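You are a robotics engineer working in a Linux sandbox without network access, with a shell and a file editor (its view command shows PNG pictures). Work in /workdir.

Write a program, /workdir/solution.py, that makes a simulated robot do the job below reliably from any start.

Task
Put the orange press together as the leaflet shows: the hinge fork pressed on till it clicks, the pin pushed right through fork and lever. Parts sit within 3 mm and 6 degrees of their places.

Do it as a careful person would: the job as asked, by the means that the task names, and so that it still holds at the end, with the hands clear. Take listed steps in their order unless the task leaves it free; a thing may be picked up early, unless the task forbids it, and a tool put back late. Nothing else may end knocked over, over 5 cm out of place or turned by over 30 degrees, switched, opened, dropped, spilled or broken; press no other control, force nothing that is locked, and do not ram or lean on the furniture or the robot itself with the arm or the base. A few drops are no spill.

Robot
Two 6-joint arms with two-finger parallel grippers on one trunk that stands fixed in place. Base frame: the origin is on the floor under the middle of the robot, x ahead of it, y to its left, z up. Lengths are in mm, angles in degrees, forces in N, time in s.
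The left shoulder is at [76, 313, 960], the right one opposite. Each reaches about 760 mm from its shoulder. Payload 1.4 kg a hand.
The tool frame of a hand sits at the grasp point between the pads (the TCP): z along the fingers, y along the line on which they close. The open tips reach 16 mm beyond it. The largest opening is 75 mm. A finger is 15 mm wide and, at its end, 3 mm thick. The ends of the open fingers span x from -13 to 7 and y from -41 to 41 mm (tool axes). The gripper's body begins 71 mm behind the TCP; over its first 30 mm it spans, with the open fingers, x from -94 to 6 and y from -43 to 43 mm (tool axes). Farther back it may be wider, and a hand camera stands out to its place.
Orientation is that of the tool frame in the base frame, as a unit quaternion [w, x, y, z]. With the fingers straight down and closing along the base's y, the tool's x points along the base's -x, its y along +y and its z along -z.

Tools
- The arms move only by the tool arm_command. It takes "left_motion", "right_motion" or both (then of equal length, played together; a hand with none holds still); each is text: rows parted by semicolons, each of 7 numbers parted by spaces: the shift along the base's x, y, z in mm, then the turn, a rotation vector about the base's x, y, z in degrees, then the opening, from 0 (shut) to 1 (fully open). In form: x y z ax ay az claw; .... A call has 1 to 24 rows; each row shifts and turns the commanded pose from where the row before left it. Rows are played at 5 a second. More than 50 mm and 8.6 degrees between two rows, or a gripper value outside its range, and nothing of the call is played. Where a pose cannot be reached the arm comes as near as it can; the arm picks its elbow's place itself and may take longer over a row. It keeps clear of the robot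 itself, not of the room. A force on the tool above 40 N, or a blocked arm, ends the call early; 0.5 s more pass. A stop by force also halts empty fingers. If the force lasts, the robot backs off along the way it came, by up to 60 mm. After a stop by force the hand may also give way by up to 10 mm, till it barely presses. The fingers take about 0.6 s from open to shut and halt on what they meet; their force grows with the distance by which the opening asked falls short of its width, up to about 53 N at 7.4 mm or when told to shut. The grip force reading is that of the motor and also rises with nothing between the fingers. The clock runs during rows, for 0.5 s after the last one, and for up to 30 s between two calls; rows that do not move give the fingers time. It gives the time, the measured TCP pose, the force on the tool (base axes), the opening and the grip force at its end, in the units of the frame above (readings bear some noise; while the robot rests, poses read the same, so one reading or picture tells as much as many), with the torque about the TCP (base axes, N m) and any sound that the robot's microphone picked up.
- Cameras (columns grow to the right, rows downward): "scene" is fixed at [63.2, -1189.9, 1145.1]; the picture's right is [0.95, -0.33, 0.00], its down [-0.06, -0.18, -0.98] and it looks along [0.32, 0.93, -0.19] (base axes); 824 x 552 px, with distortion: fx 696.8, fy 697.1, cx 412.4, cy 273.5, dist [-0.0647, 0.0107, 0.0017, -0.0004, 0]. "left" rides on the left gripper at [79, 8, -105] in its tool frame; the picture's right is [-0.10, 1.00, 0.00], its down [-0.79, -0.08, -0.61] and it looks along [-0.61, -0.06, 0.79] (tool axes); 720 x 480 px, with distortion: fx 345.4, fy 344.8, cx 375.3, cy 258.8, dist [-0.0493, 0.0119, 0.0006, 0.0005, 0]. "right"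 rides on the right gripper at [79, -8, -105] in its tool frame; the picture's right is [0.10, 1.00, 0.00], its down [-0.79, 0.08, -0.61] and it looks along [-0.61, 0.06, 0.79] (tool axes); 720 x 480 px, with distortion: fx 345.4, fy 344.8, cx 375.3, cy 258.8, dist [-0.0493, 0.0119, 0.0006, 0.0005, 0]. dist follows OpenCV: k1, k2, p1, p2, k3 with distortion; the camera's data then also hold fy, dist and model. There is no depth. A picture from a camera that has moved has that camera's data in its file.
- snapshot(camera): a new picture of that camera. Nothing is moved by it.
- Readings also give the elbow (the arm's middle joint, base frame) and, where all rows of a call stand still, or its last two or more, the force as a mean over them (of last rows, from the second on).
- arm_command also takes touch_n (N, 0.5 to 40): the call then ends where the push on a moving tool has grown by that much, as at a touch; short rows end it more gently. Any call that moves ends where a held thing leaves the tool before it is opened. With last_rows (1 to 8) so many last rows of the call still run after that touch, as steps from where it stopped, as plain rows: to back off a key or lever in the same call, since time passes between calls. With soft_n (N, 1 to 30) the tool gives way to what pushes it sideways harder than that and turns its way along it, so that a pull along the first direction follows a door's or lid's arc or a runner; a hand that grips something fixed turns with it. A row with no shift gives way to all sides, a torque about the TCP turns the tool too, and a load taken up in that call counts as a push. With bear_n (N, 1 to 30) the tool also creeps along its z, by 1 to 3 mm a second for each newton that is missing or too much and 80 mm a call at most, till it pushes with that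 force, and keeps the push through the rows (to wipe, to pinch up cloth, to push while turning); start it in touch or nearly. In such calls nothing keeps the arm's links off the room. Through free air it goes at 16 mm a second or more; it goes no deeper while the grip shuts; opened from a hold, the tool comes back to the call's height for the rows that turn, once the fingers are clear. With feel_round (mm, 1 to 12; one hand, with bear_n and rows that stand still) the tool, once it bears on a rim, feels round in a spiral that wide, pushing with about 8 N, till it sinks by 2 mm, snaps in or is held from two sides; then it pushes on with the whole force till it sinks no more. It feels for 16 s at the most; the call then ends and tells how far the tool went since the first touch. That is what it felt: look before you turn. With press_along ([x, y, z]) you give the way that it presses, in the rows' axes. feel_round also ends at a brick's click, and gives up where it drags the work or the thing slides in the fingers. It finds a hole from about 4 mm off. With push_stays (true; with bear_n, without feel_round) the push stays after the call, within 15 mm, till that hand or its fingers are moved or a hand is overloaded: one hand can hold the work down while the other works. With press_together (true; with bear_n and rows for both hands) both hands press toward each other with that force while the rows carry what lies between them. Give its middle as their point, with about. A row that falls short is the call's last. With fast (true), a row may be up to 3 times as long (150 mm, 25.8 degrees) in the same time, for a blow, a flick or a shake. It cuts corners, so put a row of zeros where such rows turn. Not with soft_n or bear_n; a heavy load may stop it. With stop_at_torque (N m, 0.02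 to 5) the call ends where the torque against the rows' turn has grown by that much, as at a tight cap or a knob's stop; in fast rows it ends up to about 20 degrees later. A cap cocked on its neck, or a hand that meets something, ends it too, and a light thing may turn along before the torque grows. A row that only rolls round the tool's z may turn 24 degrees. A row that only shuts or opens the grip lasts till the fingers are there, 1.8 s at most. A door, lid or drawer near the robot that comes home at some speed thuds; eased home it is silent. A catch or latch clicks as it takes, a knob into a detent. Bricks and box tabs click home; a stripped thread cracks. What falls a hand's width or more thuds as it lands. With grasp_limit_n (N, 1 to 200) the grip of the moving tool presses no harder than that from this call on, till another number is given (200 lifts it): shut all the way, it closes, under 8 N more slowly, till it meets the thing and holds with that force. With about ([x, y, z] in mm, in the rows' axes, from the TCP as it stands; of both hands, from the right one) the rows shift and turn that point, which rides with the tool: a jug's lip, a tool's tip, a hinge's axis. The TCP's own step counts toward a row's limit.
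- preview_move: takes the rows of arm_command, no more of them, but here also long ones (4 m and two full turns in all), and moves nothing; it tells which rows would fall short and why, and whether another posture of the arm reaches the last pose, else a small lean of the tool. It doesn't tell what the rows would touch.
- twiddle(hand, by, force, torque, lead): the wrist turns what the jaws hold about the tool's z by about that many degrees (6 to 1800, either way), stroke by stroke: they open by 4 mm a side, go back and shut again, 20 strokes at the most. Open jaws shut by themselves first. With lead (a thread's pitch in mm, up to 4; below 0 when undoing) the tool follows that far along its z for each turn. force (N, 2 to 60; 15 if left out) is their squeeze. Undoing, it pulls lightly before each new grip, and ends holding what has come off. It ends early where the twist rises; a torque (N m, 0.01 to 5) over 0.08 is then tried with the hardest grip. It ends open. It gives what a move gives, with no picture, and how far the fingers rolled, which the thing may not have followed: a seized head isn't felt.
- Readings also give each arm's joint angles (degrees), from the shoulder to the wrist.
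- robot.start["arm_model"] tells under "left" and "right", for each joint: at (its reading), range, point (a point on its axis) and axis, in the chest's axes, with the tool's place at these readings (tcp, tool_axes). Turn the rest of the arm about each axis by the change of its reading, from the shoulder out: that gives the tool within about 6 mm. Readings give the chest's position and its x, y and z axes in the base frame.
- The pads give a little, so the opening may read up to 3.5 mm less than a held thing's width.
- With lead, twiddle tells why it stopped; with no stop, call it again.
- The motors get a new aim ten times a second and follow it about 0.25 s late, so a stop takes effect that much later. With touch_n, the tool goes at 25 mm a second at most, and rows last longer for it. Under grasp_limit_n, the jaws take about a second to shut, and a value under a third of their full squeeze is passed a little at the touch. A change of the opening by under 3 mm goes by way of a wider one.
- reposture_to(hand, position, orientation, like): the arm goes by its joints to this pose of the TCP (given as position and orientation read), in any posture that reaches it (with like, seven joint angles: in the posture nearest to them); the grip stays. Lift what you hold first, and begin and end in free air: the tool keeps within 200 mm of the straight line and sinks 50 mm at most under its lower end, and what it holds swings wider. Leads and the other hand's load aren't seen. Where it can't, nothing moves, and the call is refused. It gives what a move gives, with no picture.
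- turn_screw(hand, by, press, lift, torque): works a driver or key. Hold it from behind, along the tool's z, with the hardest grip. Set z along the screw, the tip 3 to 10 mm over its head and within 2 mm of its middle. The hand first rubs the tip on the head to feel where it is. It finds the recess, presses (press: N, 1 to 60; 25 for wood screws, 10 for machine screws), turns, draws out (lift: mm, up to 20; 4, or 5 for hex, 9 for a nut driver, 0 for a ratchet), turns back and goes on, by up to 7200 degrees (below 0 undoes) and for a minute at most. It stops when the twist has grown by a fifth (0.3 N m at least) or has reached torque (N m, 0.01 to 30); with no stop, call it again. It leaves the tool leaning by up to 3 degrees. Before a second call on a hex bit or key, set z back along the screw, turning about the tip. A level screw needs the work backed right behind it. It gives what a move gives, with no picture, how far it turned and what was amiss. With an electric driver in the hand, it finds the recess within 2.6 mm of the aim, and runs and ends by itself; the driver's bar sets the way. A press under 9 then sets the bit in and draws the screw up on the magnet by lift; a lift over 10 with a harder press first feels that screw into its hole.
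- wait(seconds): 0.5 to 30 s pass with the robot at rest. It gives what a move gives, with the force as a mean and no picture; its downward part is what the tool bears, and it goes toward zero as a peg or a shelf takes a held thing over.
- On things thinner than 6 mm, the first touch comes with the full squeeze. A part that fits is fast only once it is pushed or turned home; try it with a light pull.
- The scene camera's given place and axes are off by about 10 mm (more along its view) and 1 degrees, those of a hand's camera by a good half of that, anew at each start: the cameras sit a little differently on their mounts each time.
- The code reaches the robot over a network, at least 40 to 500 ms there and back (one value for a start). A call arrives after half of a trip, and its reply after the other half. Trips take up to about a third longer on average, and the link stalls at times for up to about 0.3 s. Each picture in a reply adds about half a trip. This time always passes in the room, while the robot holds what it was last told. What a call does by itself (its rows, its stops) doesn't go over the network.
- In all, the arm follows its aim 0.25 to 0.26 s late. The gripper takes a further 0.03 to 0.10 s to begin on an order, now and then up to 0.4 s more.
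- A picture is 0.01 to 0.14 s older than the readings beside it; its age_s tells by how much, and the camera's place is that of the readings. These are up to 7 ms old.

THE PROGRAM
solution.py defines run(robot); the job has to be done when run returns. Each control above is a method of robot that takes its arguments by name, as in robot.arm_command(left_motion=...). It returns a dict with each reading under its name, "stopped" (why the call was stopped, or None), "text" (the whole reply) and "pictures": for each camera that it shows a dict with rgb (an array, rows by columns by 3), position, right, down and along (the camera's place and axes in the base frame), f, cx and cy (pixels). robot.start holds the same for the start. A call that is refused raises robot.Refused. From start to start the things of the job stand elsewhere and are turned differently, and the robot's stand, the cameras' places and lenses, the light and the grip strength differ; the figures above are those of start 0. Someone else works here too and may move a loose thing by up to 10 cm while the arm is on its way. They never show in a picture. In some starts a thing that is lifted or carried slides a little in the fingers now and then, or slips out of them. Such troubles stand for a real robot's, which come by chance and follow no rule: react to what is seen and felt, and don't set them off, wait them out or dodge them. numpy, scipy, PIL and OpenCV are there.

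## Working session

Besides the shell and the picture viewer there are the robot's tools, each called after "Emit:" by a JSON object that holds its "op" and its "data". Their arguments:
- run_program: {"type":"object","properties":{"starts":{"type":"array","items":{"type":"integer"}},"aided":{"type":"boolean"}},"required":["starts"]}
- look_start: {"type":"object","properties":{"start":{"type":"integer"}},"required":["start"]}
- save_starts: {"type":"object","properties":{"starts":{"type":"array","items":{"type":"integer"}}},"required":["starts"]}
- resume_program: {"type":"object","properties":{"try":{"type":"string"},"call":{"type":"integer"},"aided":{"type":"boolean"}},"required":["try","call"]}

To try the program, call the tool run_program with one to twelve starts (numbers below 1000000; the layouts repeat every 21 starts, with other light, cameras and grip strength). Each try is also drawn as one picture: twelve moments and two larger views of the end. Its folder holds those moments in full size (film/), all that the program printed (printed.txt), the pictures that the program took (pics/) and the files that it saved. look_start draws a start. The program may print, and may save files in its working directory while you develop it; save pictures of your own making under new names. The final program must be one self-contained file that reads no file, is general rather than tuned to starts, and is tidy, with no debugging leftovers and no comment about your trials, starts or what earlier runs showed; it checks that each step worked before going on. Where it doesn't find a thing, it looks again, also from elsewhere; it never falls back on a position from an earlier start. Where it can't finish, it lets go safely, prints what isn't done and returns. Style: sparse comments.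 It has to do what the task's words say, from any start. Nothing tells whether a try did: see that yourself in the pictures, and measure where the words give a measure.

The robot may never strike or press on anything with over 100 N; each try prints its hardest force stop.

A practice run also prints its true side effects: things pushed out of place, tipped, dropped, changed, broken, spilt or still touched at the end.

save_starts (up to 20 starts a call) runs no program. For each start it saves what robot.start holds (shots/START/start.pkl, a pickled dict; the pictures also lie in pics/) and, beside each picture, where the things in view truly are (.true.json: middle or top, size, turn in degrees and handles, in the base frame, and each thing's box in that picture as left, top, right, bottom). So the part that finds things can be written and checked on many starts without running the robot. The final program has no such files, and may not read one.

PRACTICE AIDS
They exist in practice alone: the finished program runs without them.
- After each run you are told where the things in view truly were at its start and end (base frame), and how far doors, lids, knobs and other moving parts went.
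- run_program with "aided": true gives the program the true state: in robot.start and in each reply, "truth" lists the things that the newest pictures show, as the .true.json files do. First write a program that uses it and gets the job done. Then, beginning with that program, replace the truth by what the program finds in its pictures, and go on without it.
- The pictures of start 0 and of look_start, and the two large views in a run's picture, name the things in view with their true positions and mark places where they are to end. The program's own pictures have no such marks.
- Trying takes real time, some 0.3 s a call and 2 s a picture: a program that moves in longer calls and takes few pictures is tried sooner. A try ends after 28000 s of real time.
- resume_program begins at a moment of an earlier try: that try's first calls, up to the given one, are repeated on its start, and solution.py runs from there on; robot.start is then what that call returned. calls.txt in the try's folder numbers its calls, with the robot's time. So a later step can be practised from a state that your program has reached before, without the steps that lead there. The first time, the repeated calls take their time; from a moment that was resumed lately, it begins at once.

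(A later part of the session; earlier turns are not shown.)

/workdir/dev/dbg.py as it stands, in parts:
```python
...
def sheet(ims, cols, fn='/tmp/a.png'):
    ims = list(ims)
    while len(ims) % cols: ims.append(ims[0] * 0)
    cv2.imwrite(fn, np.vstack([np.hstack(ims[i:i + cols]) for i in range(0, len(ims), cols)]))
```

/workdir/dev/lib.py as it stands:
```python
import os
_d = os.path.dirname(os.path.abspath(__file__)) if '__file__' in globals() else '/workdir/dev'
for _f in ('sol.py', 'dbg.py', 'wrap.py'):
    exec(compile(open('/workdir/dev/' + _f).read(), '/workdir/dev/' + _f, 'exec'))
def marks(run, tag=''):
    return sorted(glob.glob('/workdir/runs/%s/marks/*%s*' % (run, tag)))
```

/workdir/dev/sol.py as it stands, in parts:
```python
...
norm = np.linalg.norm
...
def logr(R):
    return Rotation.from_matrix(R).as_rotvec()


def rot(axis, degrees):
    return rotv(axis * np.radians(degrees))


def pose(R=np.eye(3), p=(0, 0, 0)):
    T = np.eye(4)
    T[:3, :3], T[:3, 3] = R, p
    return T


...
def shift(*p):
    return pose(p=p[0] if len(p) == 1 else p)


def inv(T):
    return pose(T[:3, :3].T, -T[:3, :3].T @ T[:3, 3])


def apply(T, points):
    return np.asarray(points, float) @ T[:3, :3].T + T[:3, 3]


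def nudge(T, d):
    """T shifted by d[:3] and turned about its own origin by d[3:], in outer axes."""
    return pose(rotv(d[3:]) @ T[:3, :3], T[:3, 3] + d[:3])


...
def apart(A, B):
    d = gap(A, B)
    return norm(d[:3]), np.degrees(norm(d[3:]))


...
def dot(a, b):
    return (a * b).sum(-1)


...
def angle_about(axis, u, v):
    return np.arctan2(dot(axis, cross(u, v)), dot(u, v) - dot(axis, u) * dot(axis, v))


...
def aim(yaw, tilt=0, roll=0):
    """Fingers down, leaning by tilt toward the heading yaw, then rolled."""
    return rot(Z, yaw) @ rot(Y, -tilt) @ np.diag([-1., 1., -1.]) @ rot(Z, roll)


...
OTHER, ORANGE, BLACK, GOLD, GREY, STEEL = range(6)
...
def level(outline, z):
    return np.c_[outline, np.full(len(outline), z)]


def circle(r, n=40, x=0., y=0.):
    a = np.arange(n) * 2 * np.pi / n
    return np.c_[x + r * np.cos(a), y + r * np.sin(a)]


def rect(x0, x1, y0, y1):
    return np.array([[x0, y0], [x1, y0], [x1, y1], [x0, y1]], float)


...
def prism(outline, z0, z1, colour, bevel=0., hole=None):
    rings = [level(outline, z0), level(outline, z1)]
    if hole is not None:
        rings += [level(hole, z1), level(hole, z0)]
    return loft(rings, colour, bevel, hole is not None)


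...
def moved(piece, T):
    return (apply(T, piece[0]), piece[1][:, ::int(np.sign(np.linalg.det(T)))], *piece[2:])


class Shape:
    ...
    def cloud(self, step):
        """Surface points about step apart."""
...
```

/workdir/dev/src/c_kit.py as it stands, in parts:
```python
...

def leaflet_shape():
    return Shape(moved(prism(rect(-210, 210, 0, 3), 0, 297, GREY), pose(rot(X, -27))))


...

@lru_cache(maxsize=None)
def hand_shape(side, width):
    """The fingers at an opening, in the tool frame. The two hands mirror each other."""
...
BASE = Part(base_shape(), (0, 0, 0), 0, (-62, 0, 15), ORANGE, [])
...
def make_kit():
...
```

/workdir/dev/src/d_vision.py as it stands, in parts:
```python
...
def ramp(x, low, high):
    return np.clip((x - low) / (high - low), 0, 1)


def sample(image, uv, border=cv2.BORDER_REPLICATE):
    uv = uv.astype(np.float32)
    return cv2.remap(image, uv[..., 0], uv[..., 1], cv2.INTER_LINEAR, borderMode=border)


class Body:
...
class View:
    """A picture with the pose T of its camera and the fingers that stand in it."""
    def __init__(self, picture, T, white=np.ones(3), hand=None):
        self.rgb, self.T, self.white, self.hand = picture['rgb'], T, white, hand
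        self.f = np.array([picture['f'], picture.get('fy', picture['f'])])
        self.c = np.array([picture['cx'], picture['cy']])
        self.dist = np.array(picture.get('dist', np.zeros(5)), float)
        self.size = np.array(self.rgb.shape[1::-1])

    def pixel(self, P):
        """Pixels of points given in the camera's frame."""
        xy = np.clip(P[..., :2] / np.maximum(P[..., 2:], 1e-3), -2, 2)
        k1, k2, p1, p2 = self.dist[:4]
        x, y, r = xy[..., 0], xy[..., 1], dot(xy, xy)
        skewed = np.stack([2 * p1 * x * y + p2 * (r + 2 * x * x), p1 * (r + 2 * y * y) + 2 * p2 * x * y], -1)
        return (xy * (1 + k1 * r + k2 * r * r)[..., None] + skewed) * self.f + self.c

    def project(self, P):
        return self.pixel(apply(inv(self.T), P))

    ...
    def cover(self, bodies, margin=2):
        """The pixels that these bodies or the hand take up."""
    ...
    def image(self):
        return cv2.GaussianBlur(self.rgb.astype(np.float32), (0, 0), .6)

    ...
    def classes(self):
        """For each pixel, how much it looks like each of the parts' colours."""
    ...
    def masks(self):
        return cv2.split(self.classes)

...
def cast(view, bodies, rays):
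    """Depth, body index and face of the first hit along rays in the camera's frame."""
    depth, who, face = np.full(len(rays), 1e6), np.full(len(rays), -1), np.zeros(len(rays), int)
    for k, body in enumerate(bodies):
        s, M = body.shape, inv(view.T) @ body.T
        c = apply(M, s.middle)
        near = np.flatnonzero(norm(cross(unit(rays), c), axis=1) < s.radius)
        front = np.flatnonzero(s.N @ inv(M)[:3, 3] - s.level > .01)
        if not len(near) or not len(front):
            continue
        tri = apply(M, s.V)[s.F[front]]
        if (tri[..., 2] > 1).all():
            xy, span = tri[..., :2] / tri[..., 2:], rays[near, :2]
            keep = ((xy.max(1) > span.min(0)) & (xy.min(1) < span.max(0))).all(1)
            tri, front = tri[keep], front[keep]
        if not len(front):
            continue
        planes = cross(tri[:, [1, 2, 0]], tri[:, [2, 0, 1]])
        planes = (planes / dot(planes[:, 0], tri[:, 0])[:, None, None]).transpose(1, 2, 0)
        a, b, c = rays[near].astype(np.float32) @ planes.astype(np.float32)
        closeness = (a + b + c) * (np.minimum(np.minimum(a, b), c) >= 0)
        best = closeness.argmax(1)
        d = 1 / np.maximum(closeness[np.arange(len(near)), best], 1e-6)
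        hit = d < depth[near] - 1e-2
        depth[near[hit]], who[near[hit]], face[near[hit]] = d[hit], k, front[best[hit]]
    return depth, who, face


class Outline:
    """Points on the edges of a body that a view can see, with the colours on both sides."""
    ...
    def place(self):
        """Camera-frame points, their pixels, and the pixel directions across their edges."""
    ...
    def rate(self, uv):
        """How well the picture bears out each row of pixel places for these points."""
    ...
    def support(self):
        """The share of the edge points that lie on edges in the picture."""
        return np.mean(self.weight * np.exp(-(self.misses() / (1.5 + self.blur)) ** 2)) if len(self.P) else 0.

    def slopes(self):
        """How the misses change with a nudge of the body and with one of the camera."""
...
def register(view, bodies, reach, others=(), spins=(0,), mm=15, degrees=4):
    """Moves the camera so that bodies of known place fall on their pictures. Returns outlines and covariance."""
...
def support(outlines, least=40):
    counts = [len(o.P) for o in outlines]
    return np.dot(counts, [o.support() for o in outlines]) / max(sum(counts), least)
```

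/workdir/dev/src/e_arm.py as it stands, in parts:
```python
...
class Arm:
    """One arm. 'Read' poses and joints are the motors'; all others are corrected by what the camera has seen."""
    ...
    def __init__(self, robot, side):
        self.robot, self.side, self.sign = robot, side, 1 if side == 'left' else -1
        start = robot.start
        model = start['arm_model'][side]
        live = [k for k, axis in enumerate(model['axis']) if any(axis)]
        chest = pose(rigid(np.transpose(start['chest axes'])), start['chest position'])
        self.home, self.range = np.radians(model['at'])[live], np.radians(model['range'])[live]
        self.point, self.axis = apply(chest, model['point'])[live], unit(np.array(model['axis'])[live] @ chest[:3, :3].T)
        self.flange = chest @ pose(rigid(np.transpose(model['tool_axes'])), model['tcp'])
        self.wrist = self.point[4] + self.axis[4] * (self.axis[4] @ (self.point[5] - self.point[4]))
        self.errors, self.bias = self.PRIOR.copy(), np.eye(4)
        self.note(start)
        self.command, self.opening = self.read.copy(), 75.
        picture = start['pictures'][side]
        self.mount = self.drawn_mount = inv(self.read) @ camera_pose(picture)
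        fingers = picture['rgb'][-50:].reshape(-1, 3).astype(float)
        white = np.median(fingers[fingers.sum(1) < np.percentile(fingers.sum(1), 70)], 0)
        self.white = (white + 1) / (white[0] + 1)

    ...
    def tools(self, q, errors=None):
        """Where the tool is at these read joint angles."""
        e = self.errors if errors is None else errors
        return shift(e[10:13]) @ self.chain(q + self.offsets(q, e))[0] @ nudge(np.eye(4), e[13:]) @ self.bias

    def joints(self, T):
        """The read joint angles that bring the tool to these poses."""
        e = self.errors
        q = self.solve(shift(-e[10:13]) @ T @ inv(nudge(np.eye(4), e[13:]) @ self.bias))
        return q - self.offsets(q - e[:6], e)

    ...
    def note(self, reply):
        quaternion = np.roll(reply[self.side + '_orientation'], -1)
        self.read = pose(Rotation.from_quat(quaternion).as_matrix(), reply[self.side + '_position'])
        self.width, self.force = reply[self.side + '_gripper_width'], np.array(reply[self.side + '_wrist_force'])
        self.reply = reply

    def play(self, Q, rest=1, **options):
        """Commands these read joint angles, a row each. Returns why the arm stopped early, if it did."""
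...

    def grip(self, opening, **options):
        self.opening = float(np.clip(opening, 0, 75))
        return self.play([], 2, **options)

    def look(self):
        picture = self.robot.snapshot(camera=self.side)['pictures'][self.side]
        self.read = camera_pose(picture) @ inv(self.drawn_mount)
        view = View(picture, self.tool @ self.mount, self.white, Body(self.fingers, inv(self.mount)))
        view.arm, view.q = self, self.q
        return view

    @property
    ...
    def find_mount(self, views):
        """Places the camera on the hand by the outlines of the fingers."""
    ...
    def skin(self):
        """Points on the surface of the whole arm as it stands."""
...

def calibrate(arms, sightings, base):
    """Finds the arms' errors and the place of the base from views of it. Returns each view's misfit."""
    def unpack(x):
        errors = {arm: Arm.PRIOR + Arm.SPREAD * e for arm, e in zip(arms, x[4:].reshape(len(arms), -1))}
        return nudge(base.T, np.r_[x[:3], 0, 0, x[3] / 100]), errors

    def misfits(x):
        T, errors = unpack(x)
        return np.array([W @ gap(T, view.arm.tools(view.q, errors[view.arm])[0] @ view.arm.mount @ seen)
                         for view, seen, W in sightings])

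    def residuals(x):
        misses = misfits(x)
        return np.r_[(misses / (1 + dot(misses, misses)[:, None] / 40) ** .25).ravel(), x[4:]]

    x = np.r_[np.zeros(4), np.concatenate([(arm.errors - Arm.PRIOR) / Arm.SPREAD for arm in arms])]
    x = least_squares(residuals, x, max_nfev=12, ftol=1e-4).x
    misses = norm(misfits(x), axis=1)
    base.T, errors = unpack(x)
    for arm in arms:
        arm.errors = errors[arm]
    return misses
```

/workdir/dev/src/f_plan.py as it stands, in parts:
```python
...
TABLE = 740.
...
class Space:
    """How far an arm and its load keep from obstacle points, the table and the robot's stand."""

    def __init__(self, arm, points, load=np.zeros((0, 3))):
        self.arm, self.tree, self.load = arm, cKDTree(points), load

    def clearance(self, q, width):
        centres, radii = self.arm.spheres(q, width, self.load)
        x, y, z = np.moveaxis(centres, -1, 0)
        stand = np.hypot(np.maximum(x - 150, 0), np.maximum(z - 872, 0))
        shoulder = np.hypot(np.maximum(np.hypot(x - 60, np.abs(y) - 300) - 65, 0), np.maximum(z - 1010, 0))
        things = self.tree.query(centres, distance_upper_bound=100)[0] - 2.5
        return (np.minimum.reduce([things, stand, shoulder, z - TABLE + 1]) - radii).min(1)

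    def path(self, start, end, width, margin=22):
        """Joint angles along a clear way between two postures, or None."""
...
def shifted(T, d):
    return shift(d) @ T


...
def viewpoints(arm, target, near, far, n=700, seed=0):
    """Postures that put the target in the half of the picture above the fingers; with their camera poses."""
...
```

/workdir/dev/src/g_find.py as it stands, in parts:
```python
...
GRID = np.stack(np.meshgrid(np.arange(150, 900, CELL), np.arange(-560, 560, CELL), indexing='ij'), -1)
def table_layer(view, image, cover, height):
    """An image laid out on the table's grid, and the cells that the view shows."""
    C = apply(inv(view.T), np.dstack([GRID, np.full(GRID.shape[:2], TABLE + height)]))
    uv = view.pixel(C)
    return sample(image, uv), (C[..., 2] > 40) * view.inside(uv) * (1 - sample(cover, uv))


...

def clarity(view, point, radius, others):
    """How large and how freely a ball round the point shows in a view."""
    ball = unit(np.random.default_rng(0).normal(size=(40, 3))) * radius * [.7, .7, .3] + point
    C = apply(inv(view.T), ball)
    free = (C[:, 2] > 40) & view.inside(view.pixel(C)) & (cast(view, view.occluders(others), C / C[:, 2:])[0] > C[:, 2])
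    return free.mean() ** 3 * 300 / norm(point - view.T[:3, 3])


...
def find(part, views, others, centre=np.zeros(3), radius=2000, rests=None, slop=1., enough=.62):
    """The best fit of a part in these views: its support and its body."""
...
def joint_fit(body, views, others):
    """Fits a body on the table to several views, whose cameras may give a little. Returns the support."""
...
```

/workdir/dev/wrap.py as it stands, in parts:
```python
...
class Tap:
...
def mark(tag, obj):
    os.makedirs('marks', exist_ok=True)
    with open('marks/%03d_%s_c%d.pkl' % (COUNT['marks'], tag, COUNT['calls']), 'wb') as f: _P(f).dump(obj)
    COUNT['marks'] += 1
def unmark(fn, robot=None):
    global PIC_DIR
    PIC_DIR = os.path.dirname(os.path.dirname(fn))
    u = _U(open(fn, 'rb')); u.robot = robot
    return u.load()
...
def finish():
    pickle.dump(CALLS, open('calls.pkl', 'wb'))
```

View /tmp/a.png

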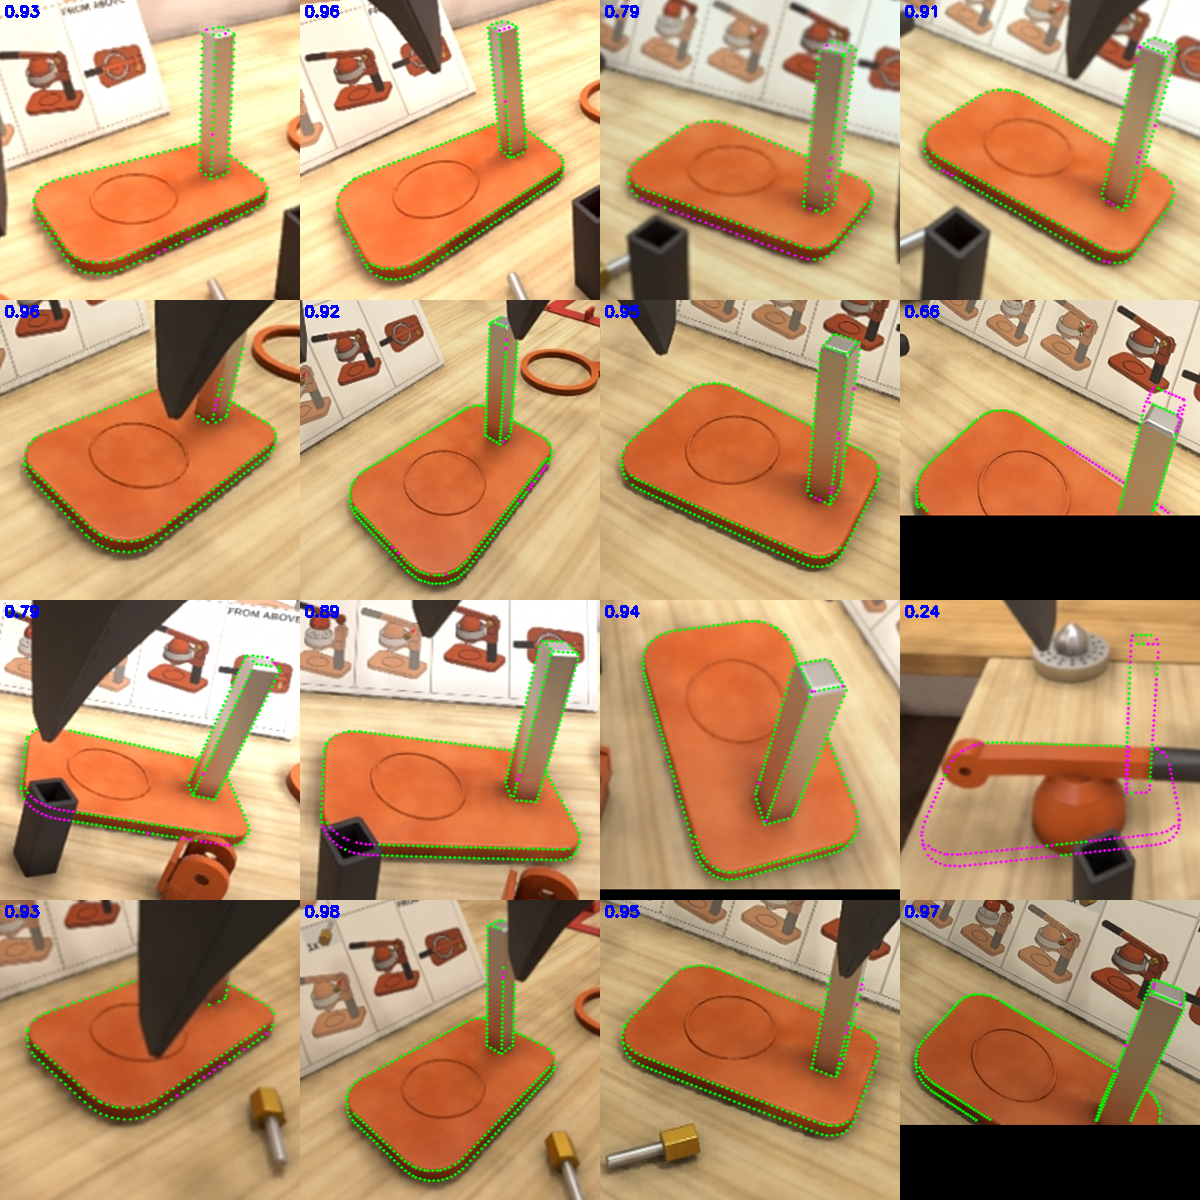

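```bash
cd /workdir/dev; python - <<'EOF'
p='/workdir/dev/src/e_arm.py'
s=open(p).read()
a=s.index("def calibrate(")
s=s[:a]+'''def sighting(view, outlines, base):
    """What a fitted view says about its camera: joint angles, pose in the base's frame, and a weight matrix."""
    J = np.vstack([o.slopes()[1] * np.sqrt(o.weight)[:, None] for o in outlines])
    spread = np.linalg.inv(J.T @ J / 2 + 1e-4 * np.eye(6)) + np.diag(np.r_[[.7] * 3, np.radians([.2] * 3)] ** 2)
    return view.q, inv(base.T) @ view.T, np.linalg.cholesky(np.linalg.inv(spread)).T


def calibrate(arms, base):
    """Finds the arms' errors and the place of the base from their sightings of it."""
    arms = [arm for arm in arms if arm.sightings]
    data = [[np.array(column) for column in zip(*arm.sightings)] for arm in arms]

    def unpack(x):
        return nudge(base.T, np.r_[x[:2], 0, 0, 0, x[2] / 100]), Arm.PRIOR + Arm.SPREAD * x[3:].reshape(len(arms), -1)

    def residuals(x):
        T, errors = unpack(x)
        out = [x[3:]]
        for arm, e, (q, seen, W) in zip(arms, errors, data):
            A, B = T @ seen, arm.tools(q, e) @ arm.mount
            miss = dot(W, np.c_[B[:, :3, 3] - A[:, :3, 3], logr(B[:, :3, :3] @ A[:, :3, :3].transpose(0, 2, 1))][:, None])
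            out.append((miss / (1 + dot(miss, miss)[:, None] / 40) ** .25).ravel())
        return np.concatenate(out)

    for arm in arms:
        arm.bias = np.eye(4)
    x = np.concatenate([np.zeros(3)] + [(arm.errors - Arm.PRIOR) / Arm.SPREAD for arm in arms])
    base.T, errors = unpack(least_squares(residuals, x, max_nfev=10, ftol=1e-3).x)
    for arm, e in zip(arms, errors):
        arm.errors = e
'''
s=s.replace("self.errors, self.bias = self.PRIOR.copy(), np.eye(4)","self.errors, self.bias, self.sightings = self.PRIOR.copy(), np.eye(4), []")
s=s.replace('''        view.arm, view.q = self, self.q
        return view
''','''        view.arm, view.q, self.view = self, self.q, view
        return view

    def imagine(self, T):
        """The view that the camera would have from the pose T."""
        return View(self.view.picture, T, hand=Body(self.fingers, inv(self.mount)))
''')
open(p,'w').write(s)
p='/workdir/dev/src/d_vision.py'
s=open(p).read()
s=s.replace("self.rgb, self.T, self.white, self.hand = picture['rgb'], T, white, hand","self.picture, self.rgb, self.T, self.white, self.hand = picture, picture['rgb'], T, white, hand")
open(p,'w').write(s)
p='/workdir/dev/src/f_plan.py'
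s=open(p).read()
s=s.replace('''    def __init__(self, arm, points, load=np.zeros((0, 3))):
        self.arm, self.tree, self.load = arm, cKDTree(points), load''','''    def __init__(self, arm, points, load=np.zeros((0, 3)), floor=TABLE):
        self.arm, self.tree, self.load, self.floor = arm, cKDTree(points), load, floor''').replace("z - TABLE + 1]","z - self.floor + 1]")
open(p,'w').write(s)
p='/workdir/dev/wrap.py'
s=open(p).read()
s=s.replace("""    return d
def _view_getattr""","""    d['picture'] = {**d['picture'], 'rgb': np.zeros((v.size[1], v.size[0], 0), np.uint8)}
    return d
def _view_getattr""")
open(p,'w').write(s)
EOF
cat > src/h_room.py <<'EOF'


# ---------------------------------------------------------------- the room

class Stuck(Exception):
    pass


class Room:
    """What is known of the bench, and how the arms move over it."""

    def __init__(self, robot):
        self.arms, self.kit = [Arm(robot, side) for side in ('left', 'right')], make_kit()
        self.base, self.leaflet, self.parts = None, None, {}
        self.floor, self.clutter, self.bare = TABLE + 150, np.array([[2000., 0, 0]]), np.zeros(GRID.shape[:2], bool)
        self.rng = np.random.default_rng(0)

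    def other(self, arm):
        return self.arms[arm is self.arms[0]]

    def bodies(self, *but):
        return [b for b in (self.base, self.leaflet, *self.parts.values()) if b is not None and b not in but]

    def obstacles(self, *but):
        points = [self.clutter] + [apply(b.T, b.shape.cloud(4 + 6 * (b is self.leaflet))) for b in self.bodies(*but)]
        if self.base is not None and self.leaflet is None:
            points += [apply(self.base.T @ shift(x, 100, 0), leaflet_shape().cloud(15)) for x in (-200, 80)]
        return np.vstack(points)

    def space(self, arm):
        points = np.r_[self.obstacles(arm.load), self.other(arm).skin()]
        if arm.load is None:
            return Space(arm, points, floor=self.floor)
        return Space(arm, points, apply(arm.hold, arm.load.shape.cloud(8)), self.floor)

    def move(self, arm, q, rest=2):
        """Takes the arm to a posture by a clear way, sending the other arm aside if need be. False if there is none."""
        arm.bias = np.eye(4)
        way = self.space(arm).path(arm.q, q, arm.width)
        other = self.other(arm)
        if way is None and other.load is None and not other.parked and self.park(other):
            way = self.space(arm).path(arm.q, q, arm.width)
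        if way is None:
            return False
        arm.parked = False
        stopped = arm.play(np.r_[way[1:-1:2], [q]], rest)
        if stopped or apart(arm.read, arm.command)[0] > 20:
            arm.command = arm.read.copy()
            return False
        return True

    def park(self, arm):
        if not arm.parked:
            arm.parked = None
            arm.parked = self.move(arm, arm.joints(pose(aim(0, 10), (300, arm.sign * 430, 985)))[0], 0)
        return arm.parked

    def look_at(self, arm, target, radius, near, far, merit=lambda q: 0, ignore=()):
        """A view of a place from where it shows freely, or None."""
        q, cameras = viewpoints(arm, target, near, far, seed=self.rng.integers(1 << 30))
        if not len(q):
            return None
        space, others = self.space(arm), self.bodies(*ignore)
        score = merit(q) - .25 * norm(q - arm.q, axis=1) + 1.5 * np.minimum(-cameras[:, 2, 2], .7)
        picks = [k for k in np.argsort(-score)[:60] if space.clearance(q[k:k + 1], arm.width)[0] > 30][:12]
        for k in sorted(picks, key=lambda k: -score[k] - 3 * clarity(arm.imagine(cameras[k]), target, radius, others, False))[:3]:
            if self.move(arm, q[k]):
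                return arm.look()

    def survey(self):
        views = []
        for arm in self.arms:
            views += self.first_sight(arm)
            for _ in range(5):
                seen = np.array([s[0] for s in arm.sightings])
                view = self.look_at(arm, apply(self.base.T, (-50, 0, 50)), 110, 270, 400, ignore=[self.base],
                                    merit=lambda q: 1.5 * np.minimum(norm((q[:, None] - seen) * [1, 1, 1, 1, 1, .6], axis=2).min(1), 1.5))
                if view is not None:
                    views.append(view)
                    self.sight_base(view, 50 if len(seen) < 3 else 24)
            for x, y in ((620, 270), (340, 230)):
                views.append(self.look_at(arm, np.array([x, arm.sign * y, TABLE]), 130, 300, 400))
            self.park(arm)
        views = [v for v in views if v is not None]
        for view in views:
            view.T = view.arm.tools(view.q)[0] @ view.arm.mount
        self.find_leaflet(views)
        self.find_parts(views)
        self.map_table(views)
        self.floor = TABLE

    def first_sight(self, arm):
        """Places the camera on the hand, and looks round until it has seen the base."""
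        views = []
        for x, y, yaw, tilt in ((340, 170, -25, 20), (350, 60, -40, 25), (340, 200, -10, 10), (330, 220, 10, 25), (330, 50, -60, 10)):
            if not self.move(arm, arm.joints(pose(aim(arm.sign * yaw, tilt), (x, arm.sign * y, 980)))[0]):
                continue
            views.append(arm.look())
            if len(views) == 1:
                arm.grip(0, 4)
                arm.find_mount(views + [arm.look()])
                arm.grip(75, 4)
            score, body = find(BASE, views[-1:], [], slop=5)
            if score > .6:
                if self.base is None:
                    self.base = Body(BASE.shape, pose(rot(Z, np.degrees(angle_about(Z, X, body.T[:3, 0]))), (*body.T[:2, 3], TABLE)))
                views[-1].T = self.base.T @ inv(body.T) @ views[-1].T
                self.floor = TABLE + 85
                if self.sight_base(views[-1], 8):
                    return views
        raise Stuck('the base of the press was not found')

    def sight_base(self, view, reach):
        outlines, _ = register(view, [self.base], reach, spins=(-3, 0, 3) if reach > 30 else (0,))
        if support(outlines, 150) > .6:
            view.arm.sightings.append(sighting(view, outlines, self.base))
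            calibrate(self.arms, self.base)
            return True

    def find_leaflet(self, views):
        """The leaflet stands somewhere behind the base."""
        offsets = np.stack(np.meshgrid(np.arange(-200, 201, 5.), np.arange(-50, 61, 4.), 0), -1).reshape(-1, 3) @ self.base.T[:3, :3].T
        best = []
        for yaw in (-5, -2.5, 0, 2.5, 5):
            body = Body(leaflet_shape(), self.base.T @ pose(rot(Z, yaw), (-62, 125, 0)), rims_only=True)
            score = sum(o.rate(o.view.project(apply(body.T, o.P) + offsets[:, None]))
                        for o in (Outline(v, body, [self.base], step=15, most=50, margin=-100) for v in views) if len(o.P))
            best.append((np.max(score), shifted(body.T, offsets[np.argmax(score)])))
        body.T = max(best, key=lambda b: b[0])[1]
        if joint_fit(body, views, [self.base]) > .25:
            self.leaflet = body

    def find_parts(self, views):
        for name in ('lever', 'ring', 'funnel', 'strainer', 'sleeve', 'fork', 'pin'):
            score, body = find(self.kit[name], views, self.bodies(), rests=self.kit[name].rests[:1])
            if score > .45:
                self.parts[name] = body

    def map_table(self, views):
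        """Marks bare wood, where parts may be set down, and the things that are no part of the job."""
        wood, clay, seen = 0, 0, 0
        for view in views:
            light = ramp(view.image[..., 0] / np.percentile(view.image[::8, ::8, 0], 80), .45, .6).astype(np.float32)
            looks = np.dstack([light * (1 - view.classes[..., [0, 1, 3]].max(2)), light * view.masks[ORANGE - 1]])
            layer, shown = table_layer(view, looks, view.cover(self.bodies(), 5), 0)
            wood, clay, seen = wood + layer[..., 0] * shown, clay + layer[..., 1] * shown, seen + shown
        under = cKDTree(np.vstack([apply(b.T, b.shape.cloud(8))[:, :2] for b in self.parts.values()] or [[0, 0]])).query(GRID)[0] < 25
        self.bare = (wood > .5 * seen + .1) | under
        clay = cv2.morphologyEx(((clay > .6 * seen + .1) & ~under).astype(np.uint8), cv2.MORPH_OPEN, np.ones((2, 2))) > 0
        self.clutter = np.vstack([self.clutter] + [level(GRID[clay], TABLE + z) for z in (12, 30)])
EOF
python - <<'EOF'
p='/workdir/dev/src/g_find.py'
s=open(p).read()
s=s.replace("def clarity(view, point, radius, others):","def clarity(view, point, radius, others, by_size=True):").replace("return free.mean() ** 3 * 300 / norm(point - view.T[:3, 3])","return free.mean() ** 3 * (300 / norm(point - view.T[:3, 3])) ** by_size")
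open(p,'w').write(s)
p='/workdir/dev/src/e_arm.py'
s=open(p).read()
s=s.replace("""    def grip(self, opening, **options):
        self.opening = float(np.clip(opening, 0, 75))
        return self.play([], 2, **options)""","""    def grip(self, opening, rows=2, **options):
        self.opening = float(np.clip(opening, 0, 75))
        return self.play([], rows, **options)""")
s=s.replace("        self.note(start)\n","        self.load, self.hold, self.parked = None, None, False\n        self.note(start)\n")
open(p,'w').write(s)
p='/workdir/dev/src/c_kit.py'
s=open(p).read()
s=s.replace("def leaflet_shape():","@lru_cache(maxsize=None)\ndef leaflet_shape():")
open(p,'w').write(s)
EOF
cat > x2.py <<'EOF'

def run(robot):
    robot = Tap(robot); room = Room(robot)
    fl = Room.find_leaflet
    def fl2(self, views):
        mark('survey', (self, views)); fl(self, views)
    Room.find_leaflet = fl2
    t = time.time()
    try: room.survey()
    finally: finish()
    print('%.0fs' % (time.time() - t), [len(a.sightings) for a in room.arms], room.base.T[:2, 3], room.leaflet is not None)
    print(' '.join('%s(%.0f,%.0f,%.0f)' % (n, *apply(b.T, b.shape.middle)[:2], np.degrees(angle_about(Z, X, b.T[:3, 0]))) for n, b in room.parts.items()))
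    mark('surveyed', room)
EOF
python build.py x2.py
```

```text
1250 lines
```

Emit:
{"op": "run_program", "data": {"starts": [0,14,19]}}

```text
start 0: the program ran to its end; ended at 102 s after 42 calls; force stops 0; side effects: none; picture: runs/009_start0/film.png
truly, at the start (base frame, mm): column sleeve middle [463.0, -29.0, 777.0], turned 88.0 degrees; ring bracket middle [611.0, -234.0, 757.0], turned -114.0 degrees; juice funnel middle [645.0, 300.0, 771.0], turned -90.0 degrees; cone strainer middle [516.0, 305.0, 765.0], turned -76.0 degrees; press lever middle [536.0, 178.0, 774.0], turned -174.0 degrees; hinge pin middle [476.0, 25.0, 749.0], turned -105.0 degrees; hinge fork middle [470.0, -136.0, 768.0], turned 4.0 degrees; clay griddle middle [490.0, -480.0, 755.0], turned -70.0 degrees; banana leaf tamale middle [290.0, 766.0, 760.0], turned 2.0 degrees; corn husk tamale middle [360.0, 766.0, 760.0], turned 1.0 degrees; banana leaf tamale middle [428.0, 766.0, 760.0], turned 2.0 degrees; corn husk tamale middle [500.0, 766.0, 760.0], turned -1.0 degrees; brazier base middle [541.0, -685.0, 799.0], turned -90.0 degrees; tamale tray middle [395.0, 830.0, 746.0], turned 0.0 degrees
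truly, at the end (base frame, mm): column sleeve middle [463.0, -29.0, 777.0], turned 88.0 degrees; ring bracket middle [611.0, -234.0, 757.0], turned -114.0 degrees; juice funnel middle [645.0, 300.0, 771.0], turned -90.0 degrees; cone strainer middle [516.0, 305.0, 765.0], turned -76.0 degrees; press lever middle [536.0, 178.0, 774.0], turned -174.0 degrees; hinge pin middle [476.0, 25.0, 749.0], turned -105.0 degrees; hinge fork middle [470.0, -136.0, 768.0], turned 4.0 degrees; clay griddle middle [490.0, -480.0, 755.0], turned -70.0 degrees; banana leaf tamale middle [290.0, 766.0, 760.0], turned 2.0 degrees; corn husk tamale middle [360.0, 766.0, 760.0], turned 1.0 degrees; brazier base middle [541.0, -685.0, 799.0], turned -90.0 degrees; banana leaf tamale middle [428.0, 766.0, 760.0], turned 2.0 degrees; pot frame middle [675.0, -460.0, 750.0], turned -90.0 degrees
170s [6, 6] [610.09 -73.41] True
lever(534,166,-175) funnel(647,288,8) strainer(519,295,-0) fork(463,-147,3) pin(474,15,-104)

start 14: the program ran to its end; ended at 105 s after 43 calls; force stops 0; side effects: none; picture: runs/009_start14/film.png
truly, at the start (base frame, mm): column sleeve middle [412.0, -18.0, 777.0], turned -108.0 degrees; ring bracket middle [302.0, -324.0, 757.0], turned 173.0 degrees; juice funnel middle [654.0, -16.0, 771.0], turned -50.0 degrees; cone strainer middle [598.0, 232.0, 765.0], turned 7.0 degrees; press lever middle [470.0, 51.0, 774.0], turned 131.0 degrees; hinge pin middle [212.0, -170.0, 749.0], turned -106.0 degrees; hinge fork middle [334.0, -90.0, 768.0], turned 21.0 degrees; orange press base middle [437.0, -150.0, 812.0], turned -135.0 degrees; orange press leaflet middle [617.0, -300.0, 873.0], turned -135.0 degrees
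truly, at the end (base frame, mm): column sleeve middle [412.0, -18.0, 777.0], turned -108.0 degrees; ring bracket middle [302.0, -324.0, 757.0], turned 173.0 degrees; juice funnel middle [654.0, -16.0, 771.0], turned -50.0 degrees; cone strainer middle [598.0, 232.0, 765.0], turned 7.0 degrees; press lever middle [470.0, 51.0, 774.0], turned 131.0 degrees; hinge pin middle [212.0, -170.0, 749.0], turned -106.0 degrees; hinge fork middle [334.0, -90.0, 768.0], turned 21.0 degrees; pot frame middle [152.0, -520.0, 750.0], turned -135.0 degrees; orange press leaflet middle [617.0, -300.0, 873.0], turned -135.0 degrees; orange press base middle [437.0, -150.0, 812.0], turned -135.0 degrees
174s [6, 6] [ 385.23 -205.8 ] True
lever(467,41,129) ring(292,-331,172) funnel(651,-35,3) strainer(719,548,-0) sleeve(409,-30,70) fork(329,-99,20) pin(206,-176,-106)

start 19: the program ran to its end; ended at 109 s after 44 calls; force stops 0; side effects: none; picture: runs/009_start19/film.png
truly, at the start (base frame, mm): column sleeve middle [454.0, -193.0, 777.0], turned 122.0 degrees; ring bracket middle [562.0, -356.0, 757.0], turned 174.0 degrees; juice funnel middle [740.0, 111.0, 771.0], turned -123.0 degrees; cone strainer middle [459.0, 236.0, 765.0], turned 13.0 degrees; press lever middle [522.0, 75.0, 774.0], turned 164.0 degrees; hinge pin middle [371.0, -162.0, 749.0], turned 93.0 degrees; hinge fork middle [463.0, -261.0, 768.0], turned 69.0 degrees; corn husk tamale middle [310.0, 616.0, 760.0], turned 1.0 degrees; banana leaf tamale middle [240.0, 616.0, 760.0], turned 2.0 degrees; banana leaf tamale middle [378.0, 616.0, 760.0], turned 2.0 degrees; corn husk tamale middle [450.0, 616.0, 760.0], turned -1.0 degrees; tamale tray middle [345.0, 680.0, 746.0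], turned 0.0 degrees; clay griddle middle [440.0, -630.0, 755.0], turned -70.0 degrees; banana leaf tamale middle [313.0, 746.0, 760.0], turned -2.0 degrees; corn husk tamale middle [381.0, 746.0, 760.0], turned -1.0 degrees; banana leaf tamale middle [451.0, 746.0, 760.0], turned -2.0 degrees
truly, at the end (base frame, mm): column sleeve middle [454.0, -193.0, 777.0], turned 122.0 degrees; ring bracket middle [562.0, -356.0, 757.0], turned 174.0 degrees; juice funnel middle [740.0, 111.0, 771.0], turned -123.0 degrees; cone strainer middle [459.0, 236.0, 765.0], turned 13.0 degrees; press lever middle [522.0, 75.0, 774.0], turned 164.0 degrees; hinge pin middle [371.0, -162.0, 749.0], turned 93.0 degrees; hinge fork middle [463.0, -261.0, 768.0], turned 69.0 degrees; banana leaf tamale middle [378.0, 616.0, 760.0], turned 2.0 degrees; corn husk tamale middle [450.0, 616.0, 760.0], turned -1.0 degrees; clay griddle middle [440.0, -630.0, 755.0], turned -70.0 degrees; tamale tray middle [345.0, 680.0, 746.0], turned 0.0 degrees; banana leaf tamale middle [451.0, 746.0, 760.0], turned -2.0 degrees; pot frame middle [625.0, -610.0, 750.0], turned -90.0 degrees; orange press base middle [565.0, -148.0, 812.0], turned -90.0 degrees
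177s [6, 6] [ 564.44 -201.93] True
lever(512,85,165) ring(562,-350,179) funnel(734,124,0) strainer(449,243,-5) sleeve(453,-187,33) fork(463,-255,70) pin(406,-154,-86)
```

```bash
cd /workdir/dev; cat >> lib.py <<'EOF'
def overlay(v, bodies, scale=2/3, others=()):
    im = np.ascontiguousarray(v.rgb[..., ::-1]).copy()
    for b in bodies:
        o = Outline(v, b, [*bodies, *others])
        if len(o.P):
            for p in o.place()[1]: cv2.circle(im, tuple(np.rint(p * 16).astype(int)), 16, (255, 0, 0), -1, cv2.LINE_AA, 4)
    return cv2.resize(im[::-1, ::-1], None, fx=scale, fy=scale, interpolation=cv2.INTER_AREA)
EOF
cat > /tmp/t.py <<'EOF'
exec(open('/workdir/dev/lib.py').read())
room,V=unmark(marks('009_start0','survey_')[0])
room2=unmark(marks('009_start0','surveyed')[0])
sheet([overlay(v,room2.bodies(),.5) for v in V],4)
for a in room.arms: print(np.degrees(a.errors[:10]),a.errors[10:13],a.errors[13:16],np.degrees(a.errors[16:]))
EOF
python /tmp/t.py
```

```text
[ 1.06 -0.68 -0.   -0.67 -0.18  0.54  1.42 -0.31  6.91  1.37] [-0.18  0.17  0.52] [-0.89 -0.47 -0.3 ] [ 0.05 -0.12  0.04]
[-1.72 -0.43  0.14  2.85 -1.25 -3.39  1.06 -0.09  6.87 -1.64] [ 0.18 -0.17 -0.18] [-1.11 -0.34  0.69] [ 0.24 -0.27 -0.01]
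```

View /tmp/a.png

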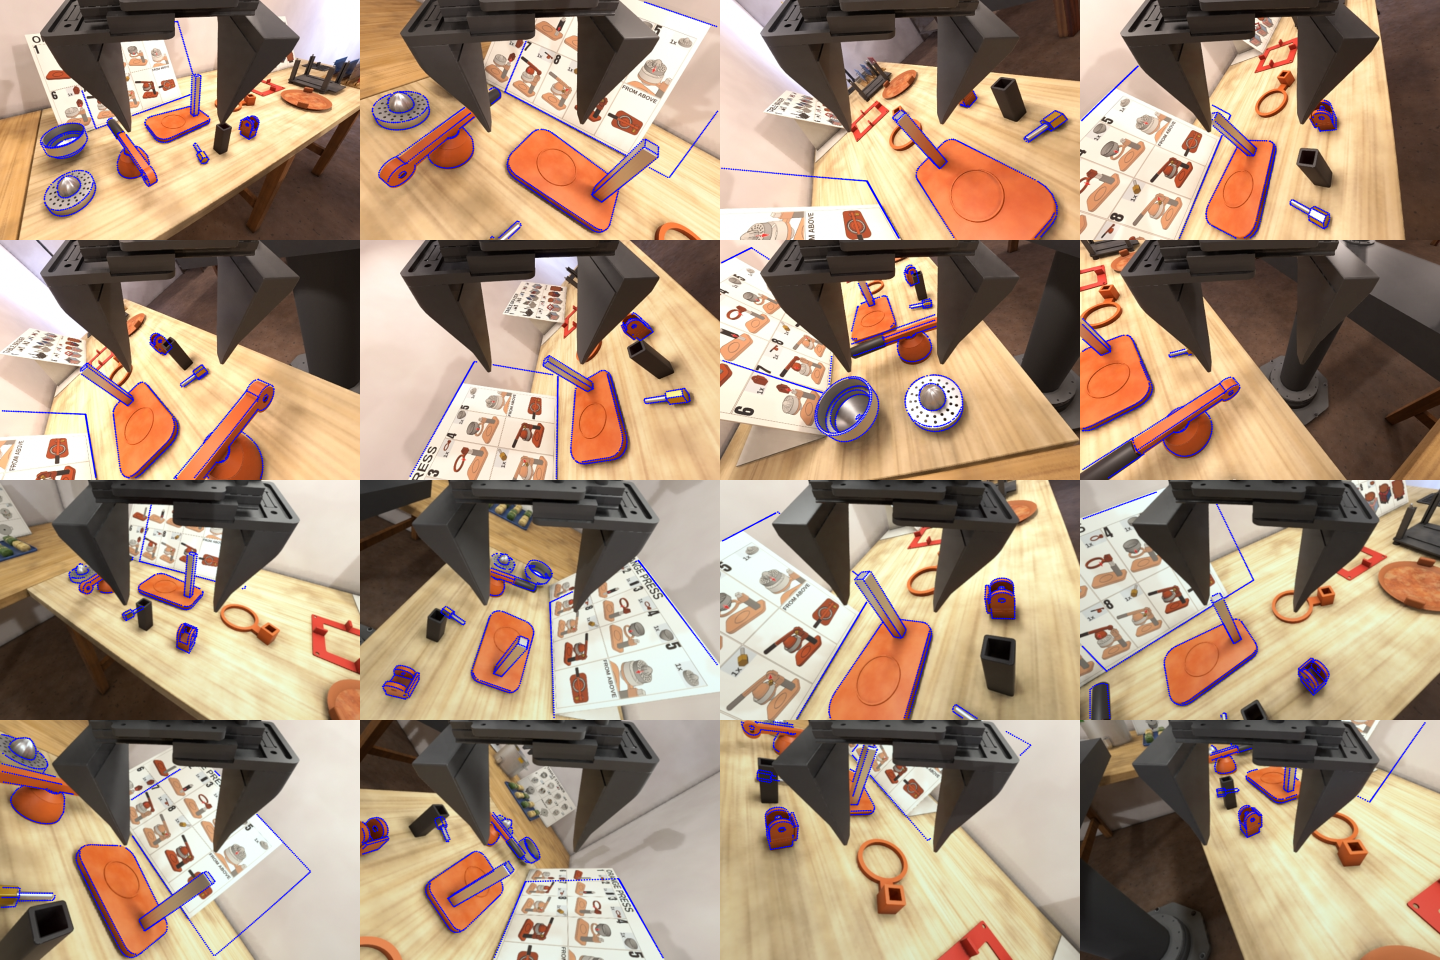

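```bash
cd /workdir/dev; cat > /tmp/t.py <<'EOF'
exec(open('/workdir/dev/lib.py').read())
room,V=unmark(marks('009_start0','survey_')[0])
# ortho-projection on planes through the foot edge
B=room.base.T
ims=[]
for k in (0,3,6,9,11,8):
    v=V[k]
    g=np.stack(np.meshgrid(np.arange(-500,250,2.),np.arange(350,-50,-2.),0),-1)[:,:,0]
    C=apply(inv(v.T)@B,g); uv=v.pixel(C)
    im=sample(np.ascontiguousarray(v.rgb[...,::-1]),uv,cv2.BORDER_CONSTANT)
    for x in range(-500,250,50): cv2.line(im,((x+500)//2,0),((x+500)//2,200),(255,0,0) if x else (0,0,255),1)
    for y in range(0,350,50): cv2.line(im,(0,(350-y)//2),(375,(350-y)//2),(255,0,0) if y else (0,0,255),1)
    ims.append(cv2.resize(im,None,fx=1.3,fy=1.3))
sheet(ims,3)
print(room2.leaflet.T if 0 else inv(B)@unmark(marks('009_start0','surveyed')[0]).leaflet.T)
EOF
python /tmp/t.py
```

```text
[[  0.99  -0.11  -0.   -80.53]
 [  0.11   0.99   0.01 129.47]
 [  0.    -0.01   1.     1.45]
 [  0.     0.     0.     1.  ]]
```

View /tmp/a.png

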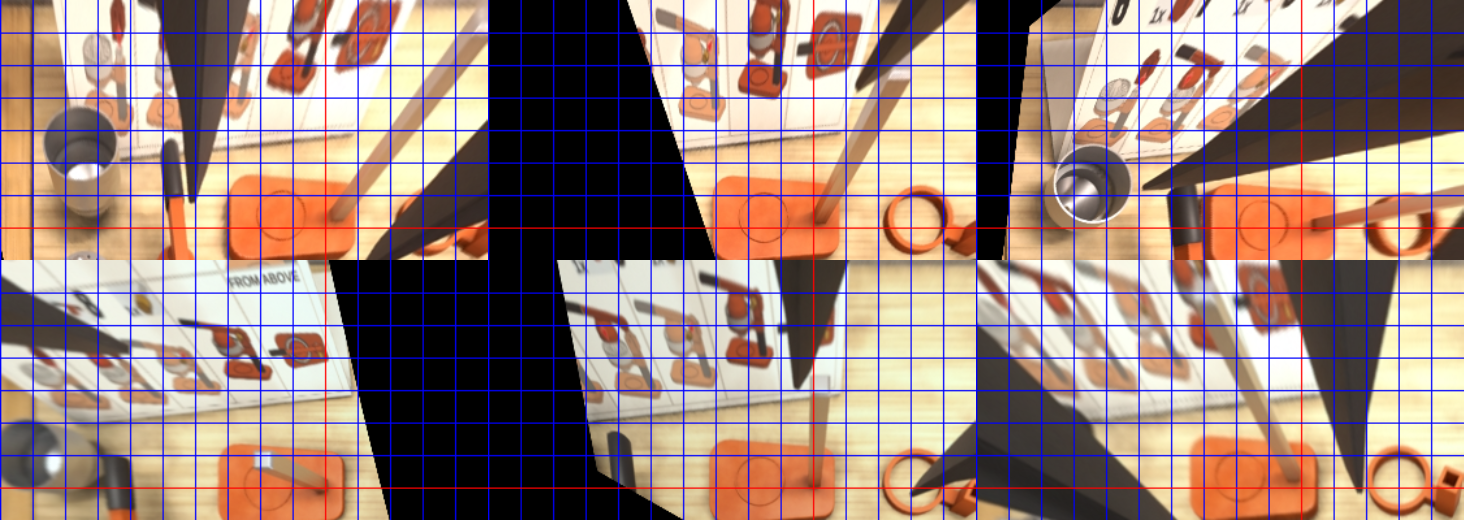

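```bash
cd /workdir/dev; cat > /tmp/t.py <<'EOF'
exec(open('/workdir/dev/lib.py').read())
room,V=unmark(marks('009_start0','survey_')[0])
B=room.base.T
res=[]
for lean in (15,18,21,24,27,30,33,36):
    L=265/np.cos(np.radians(lean))
    sh=Shape(moved(prism(rect(-210, 210, 0, 2), 0, L, GREY), pose(rot(X, -lean))))
    b=Body(sh,B@pose(rot(Z,6.2),(-167,120,0)),True)
    s=joint_fit(b,V,[room.base]); print(lean,L,s,(inv(B)@b.T)[:3,3],np.degrees(logr((inv(B)@b.T)[:3,:3])))
    res.append((s,b))
b=max(res,key=lambda r:r[0])[1]
sheet([overlay(V[k],[b],.5) for k in (0,1,2,5,6,9,12,13)],4)
EOF
python /tmp/t.py
```

```text
15 274.348187808672 0.43454318329283315 [-168.26  120.03    1.38] [-0.39  0.05  6.32]
18 278.63748942314083 0.44643059760822124 [-168.35  120.12    1.32] [-0.29  0.02  6.28]
21 283.8534233138127 0.4652460345502379 [-168.27  120.18    1.33] [-0.29 -0.13  6.13]
24 290.0786138041024 0.48490534264675256 [-168.04  120.1     1.41] [-0.58 -0.2   6.06]
27 297.4164529731056 0.5847481572635205 [-168.49  116.65    3.96] [-1.82 -0.24  6.17]
30 305.99564267050164 0.5867103218410316 [-166.57  122.06    0.24] [-0.12 -0.16  6.03]
33 315.9762726015261 0.48006423978337703 [-165.79  120.94    0.97] [-0.66 -0.09  6.19]
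36 327.55801403744425 0.46933553795595695 [-165.97  120.6     1.2 ] [-0.87 -0.14  6.16]
```

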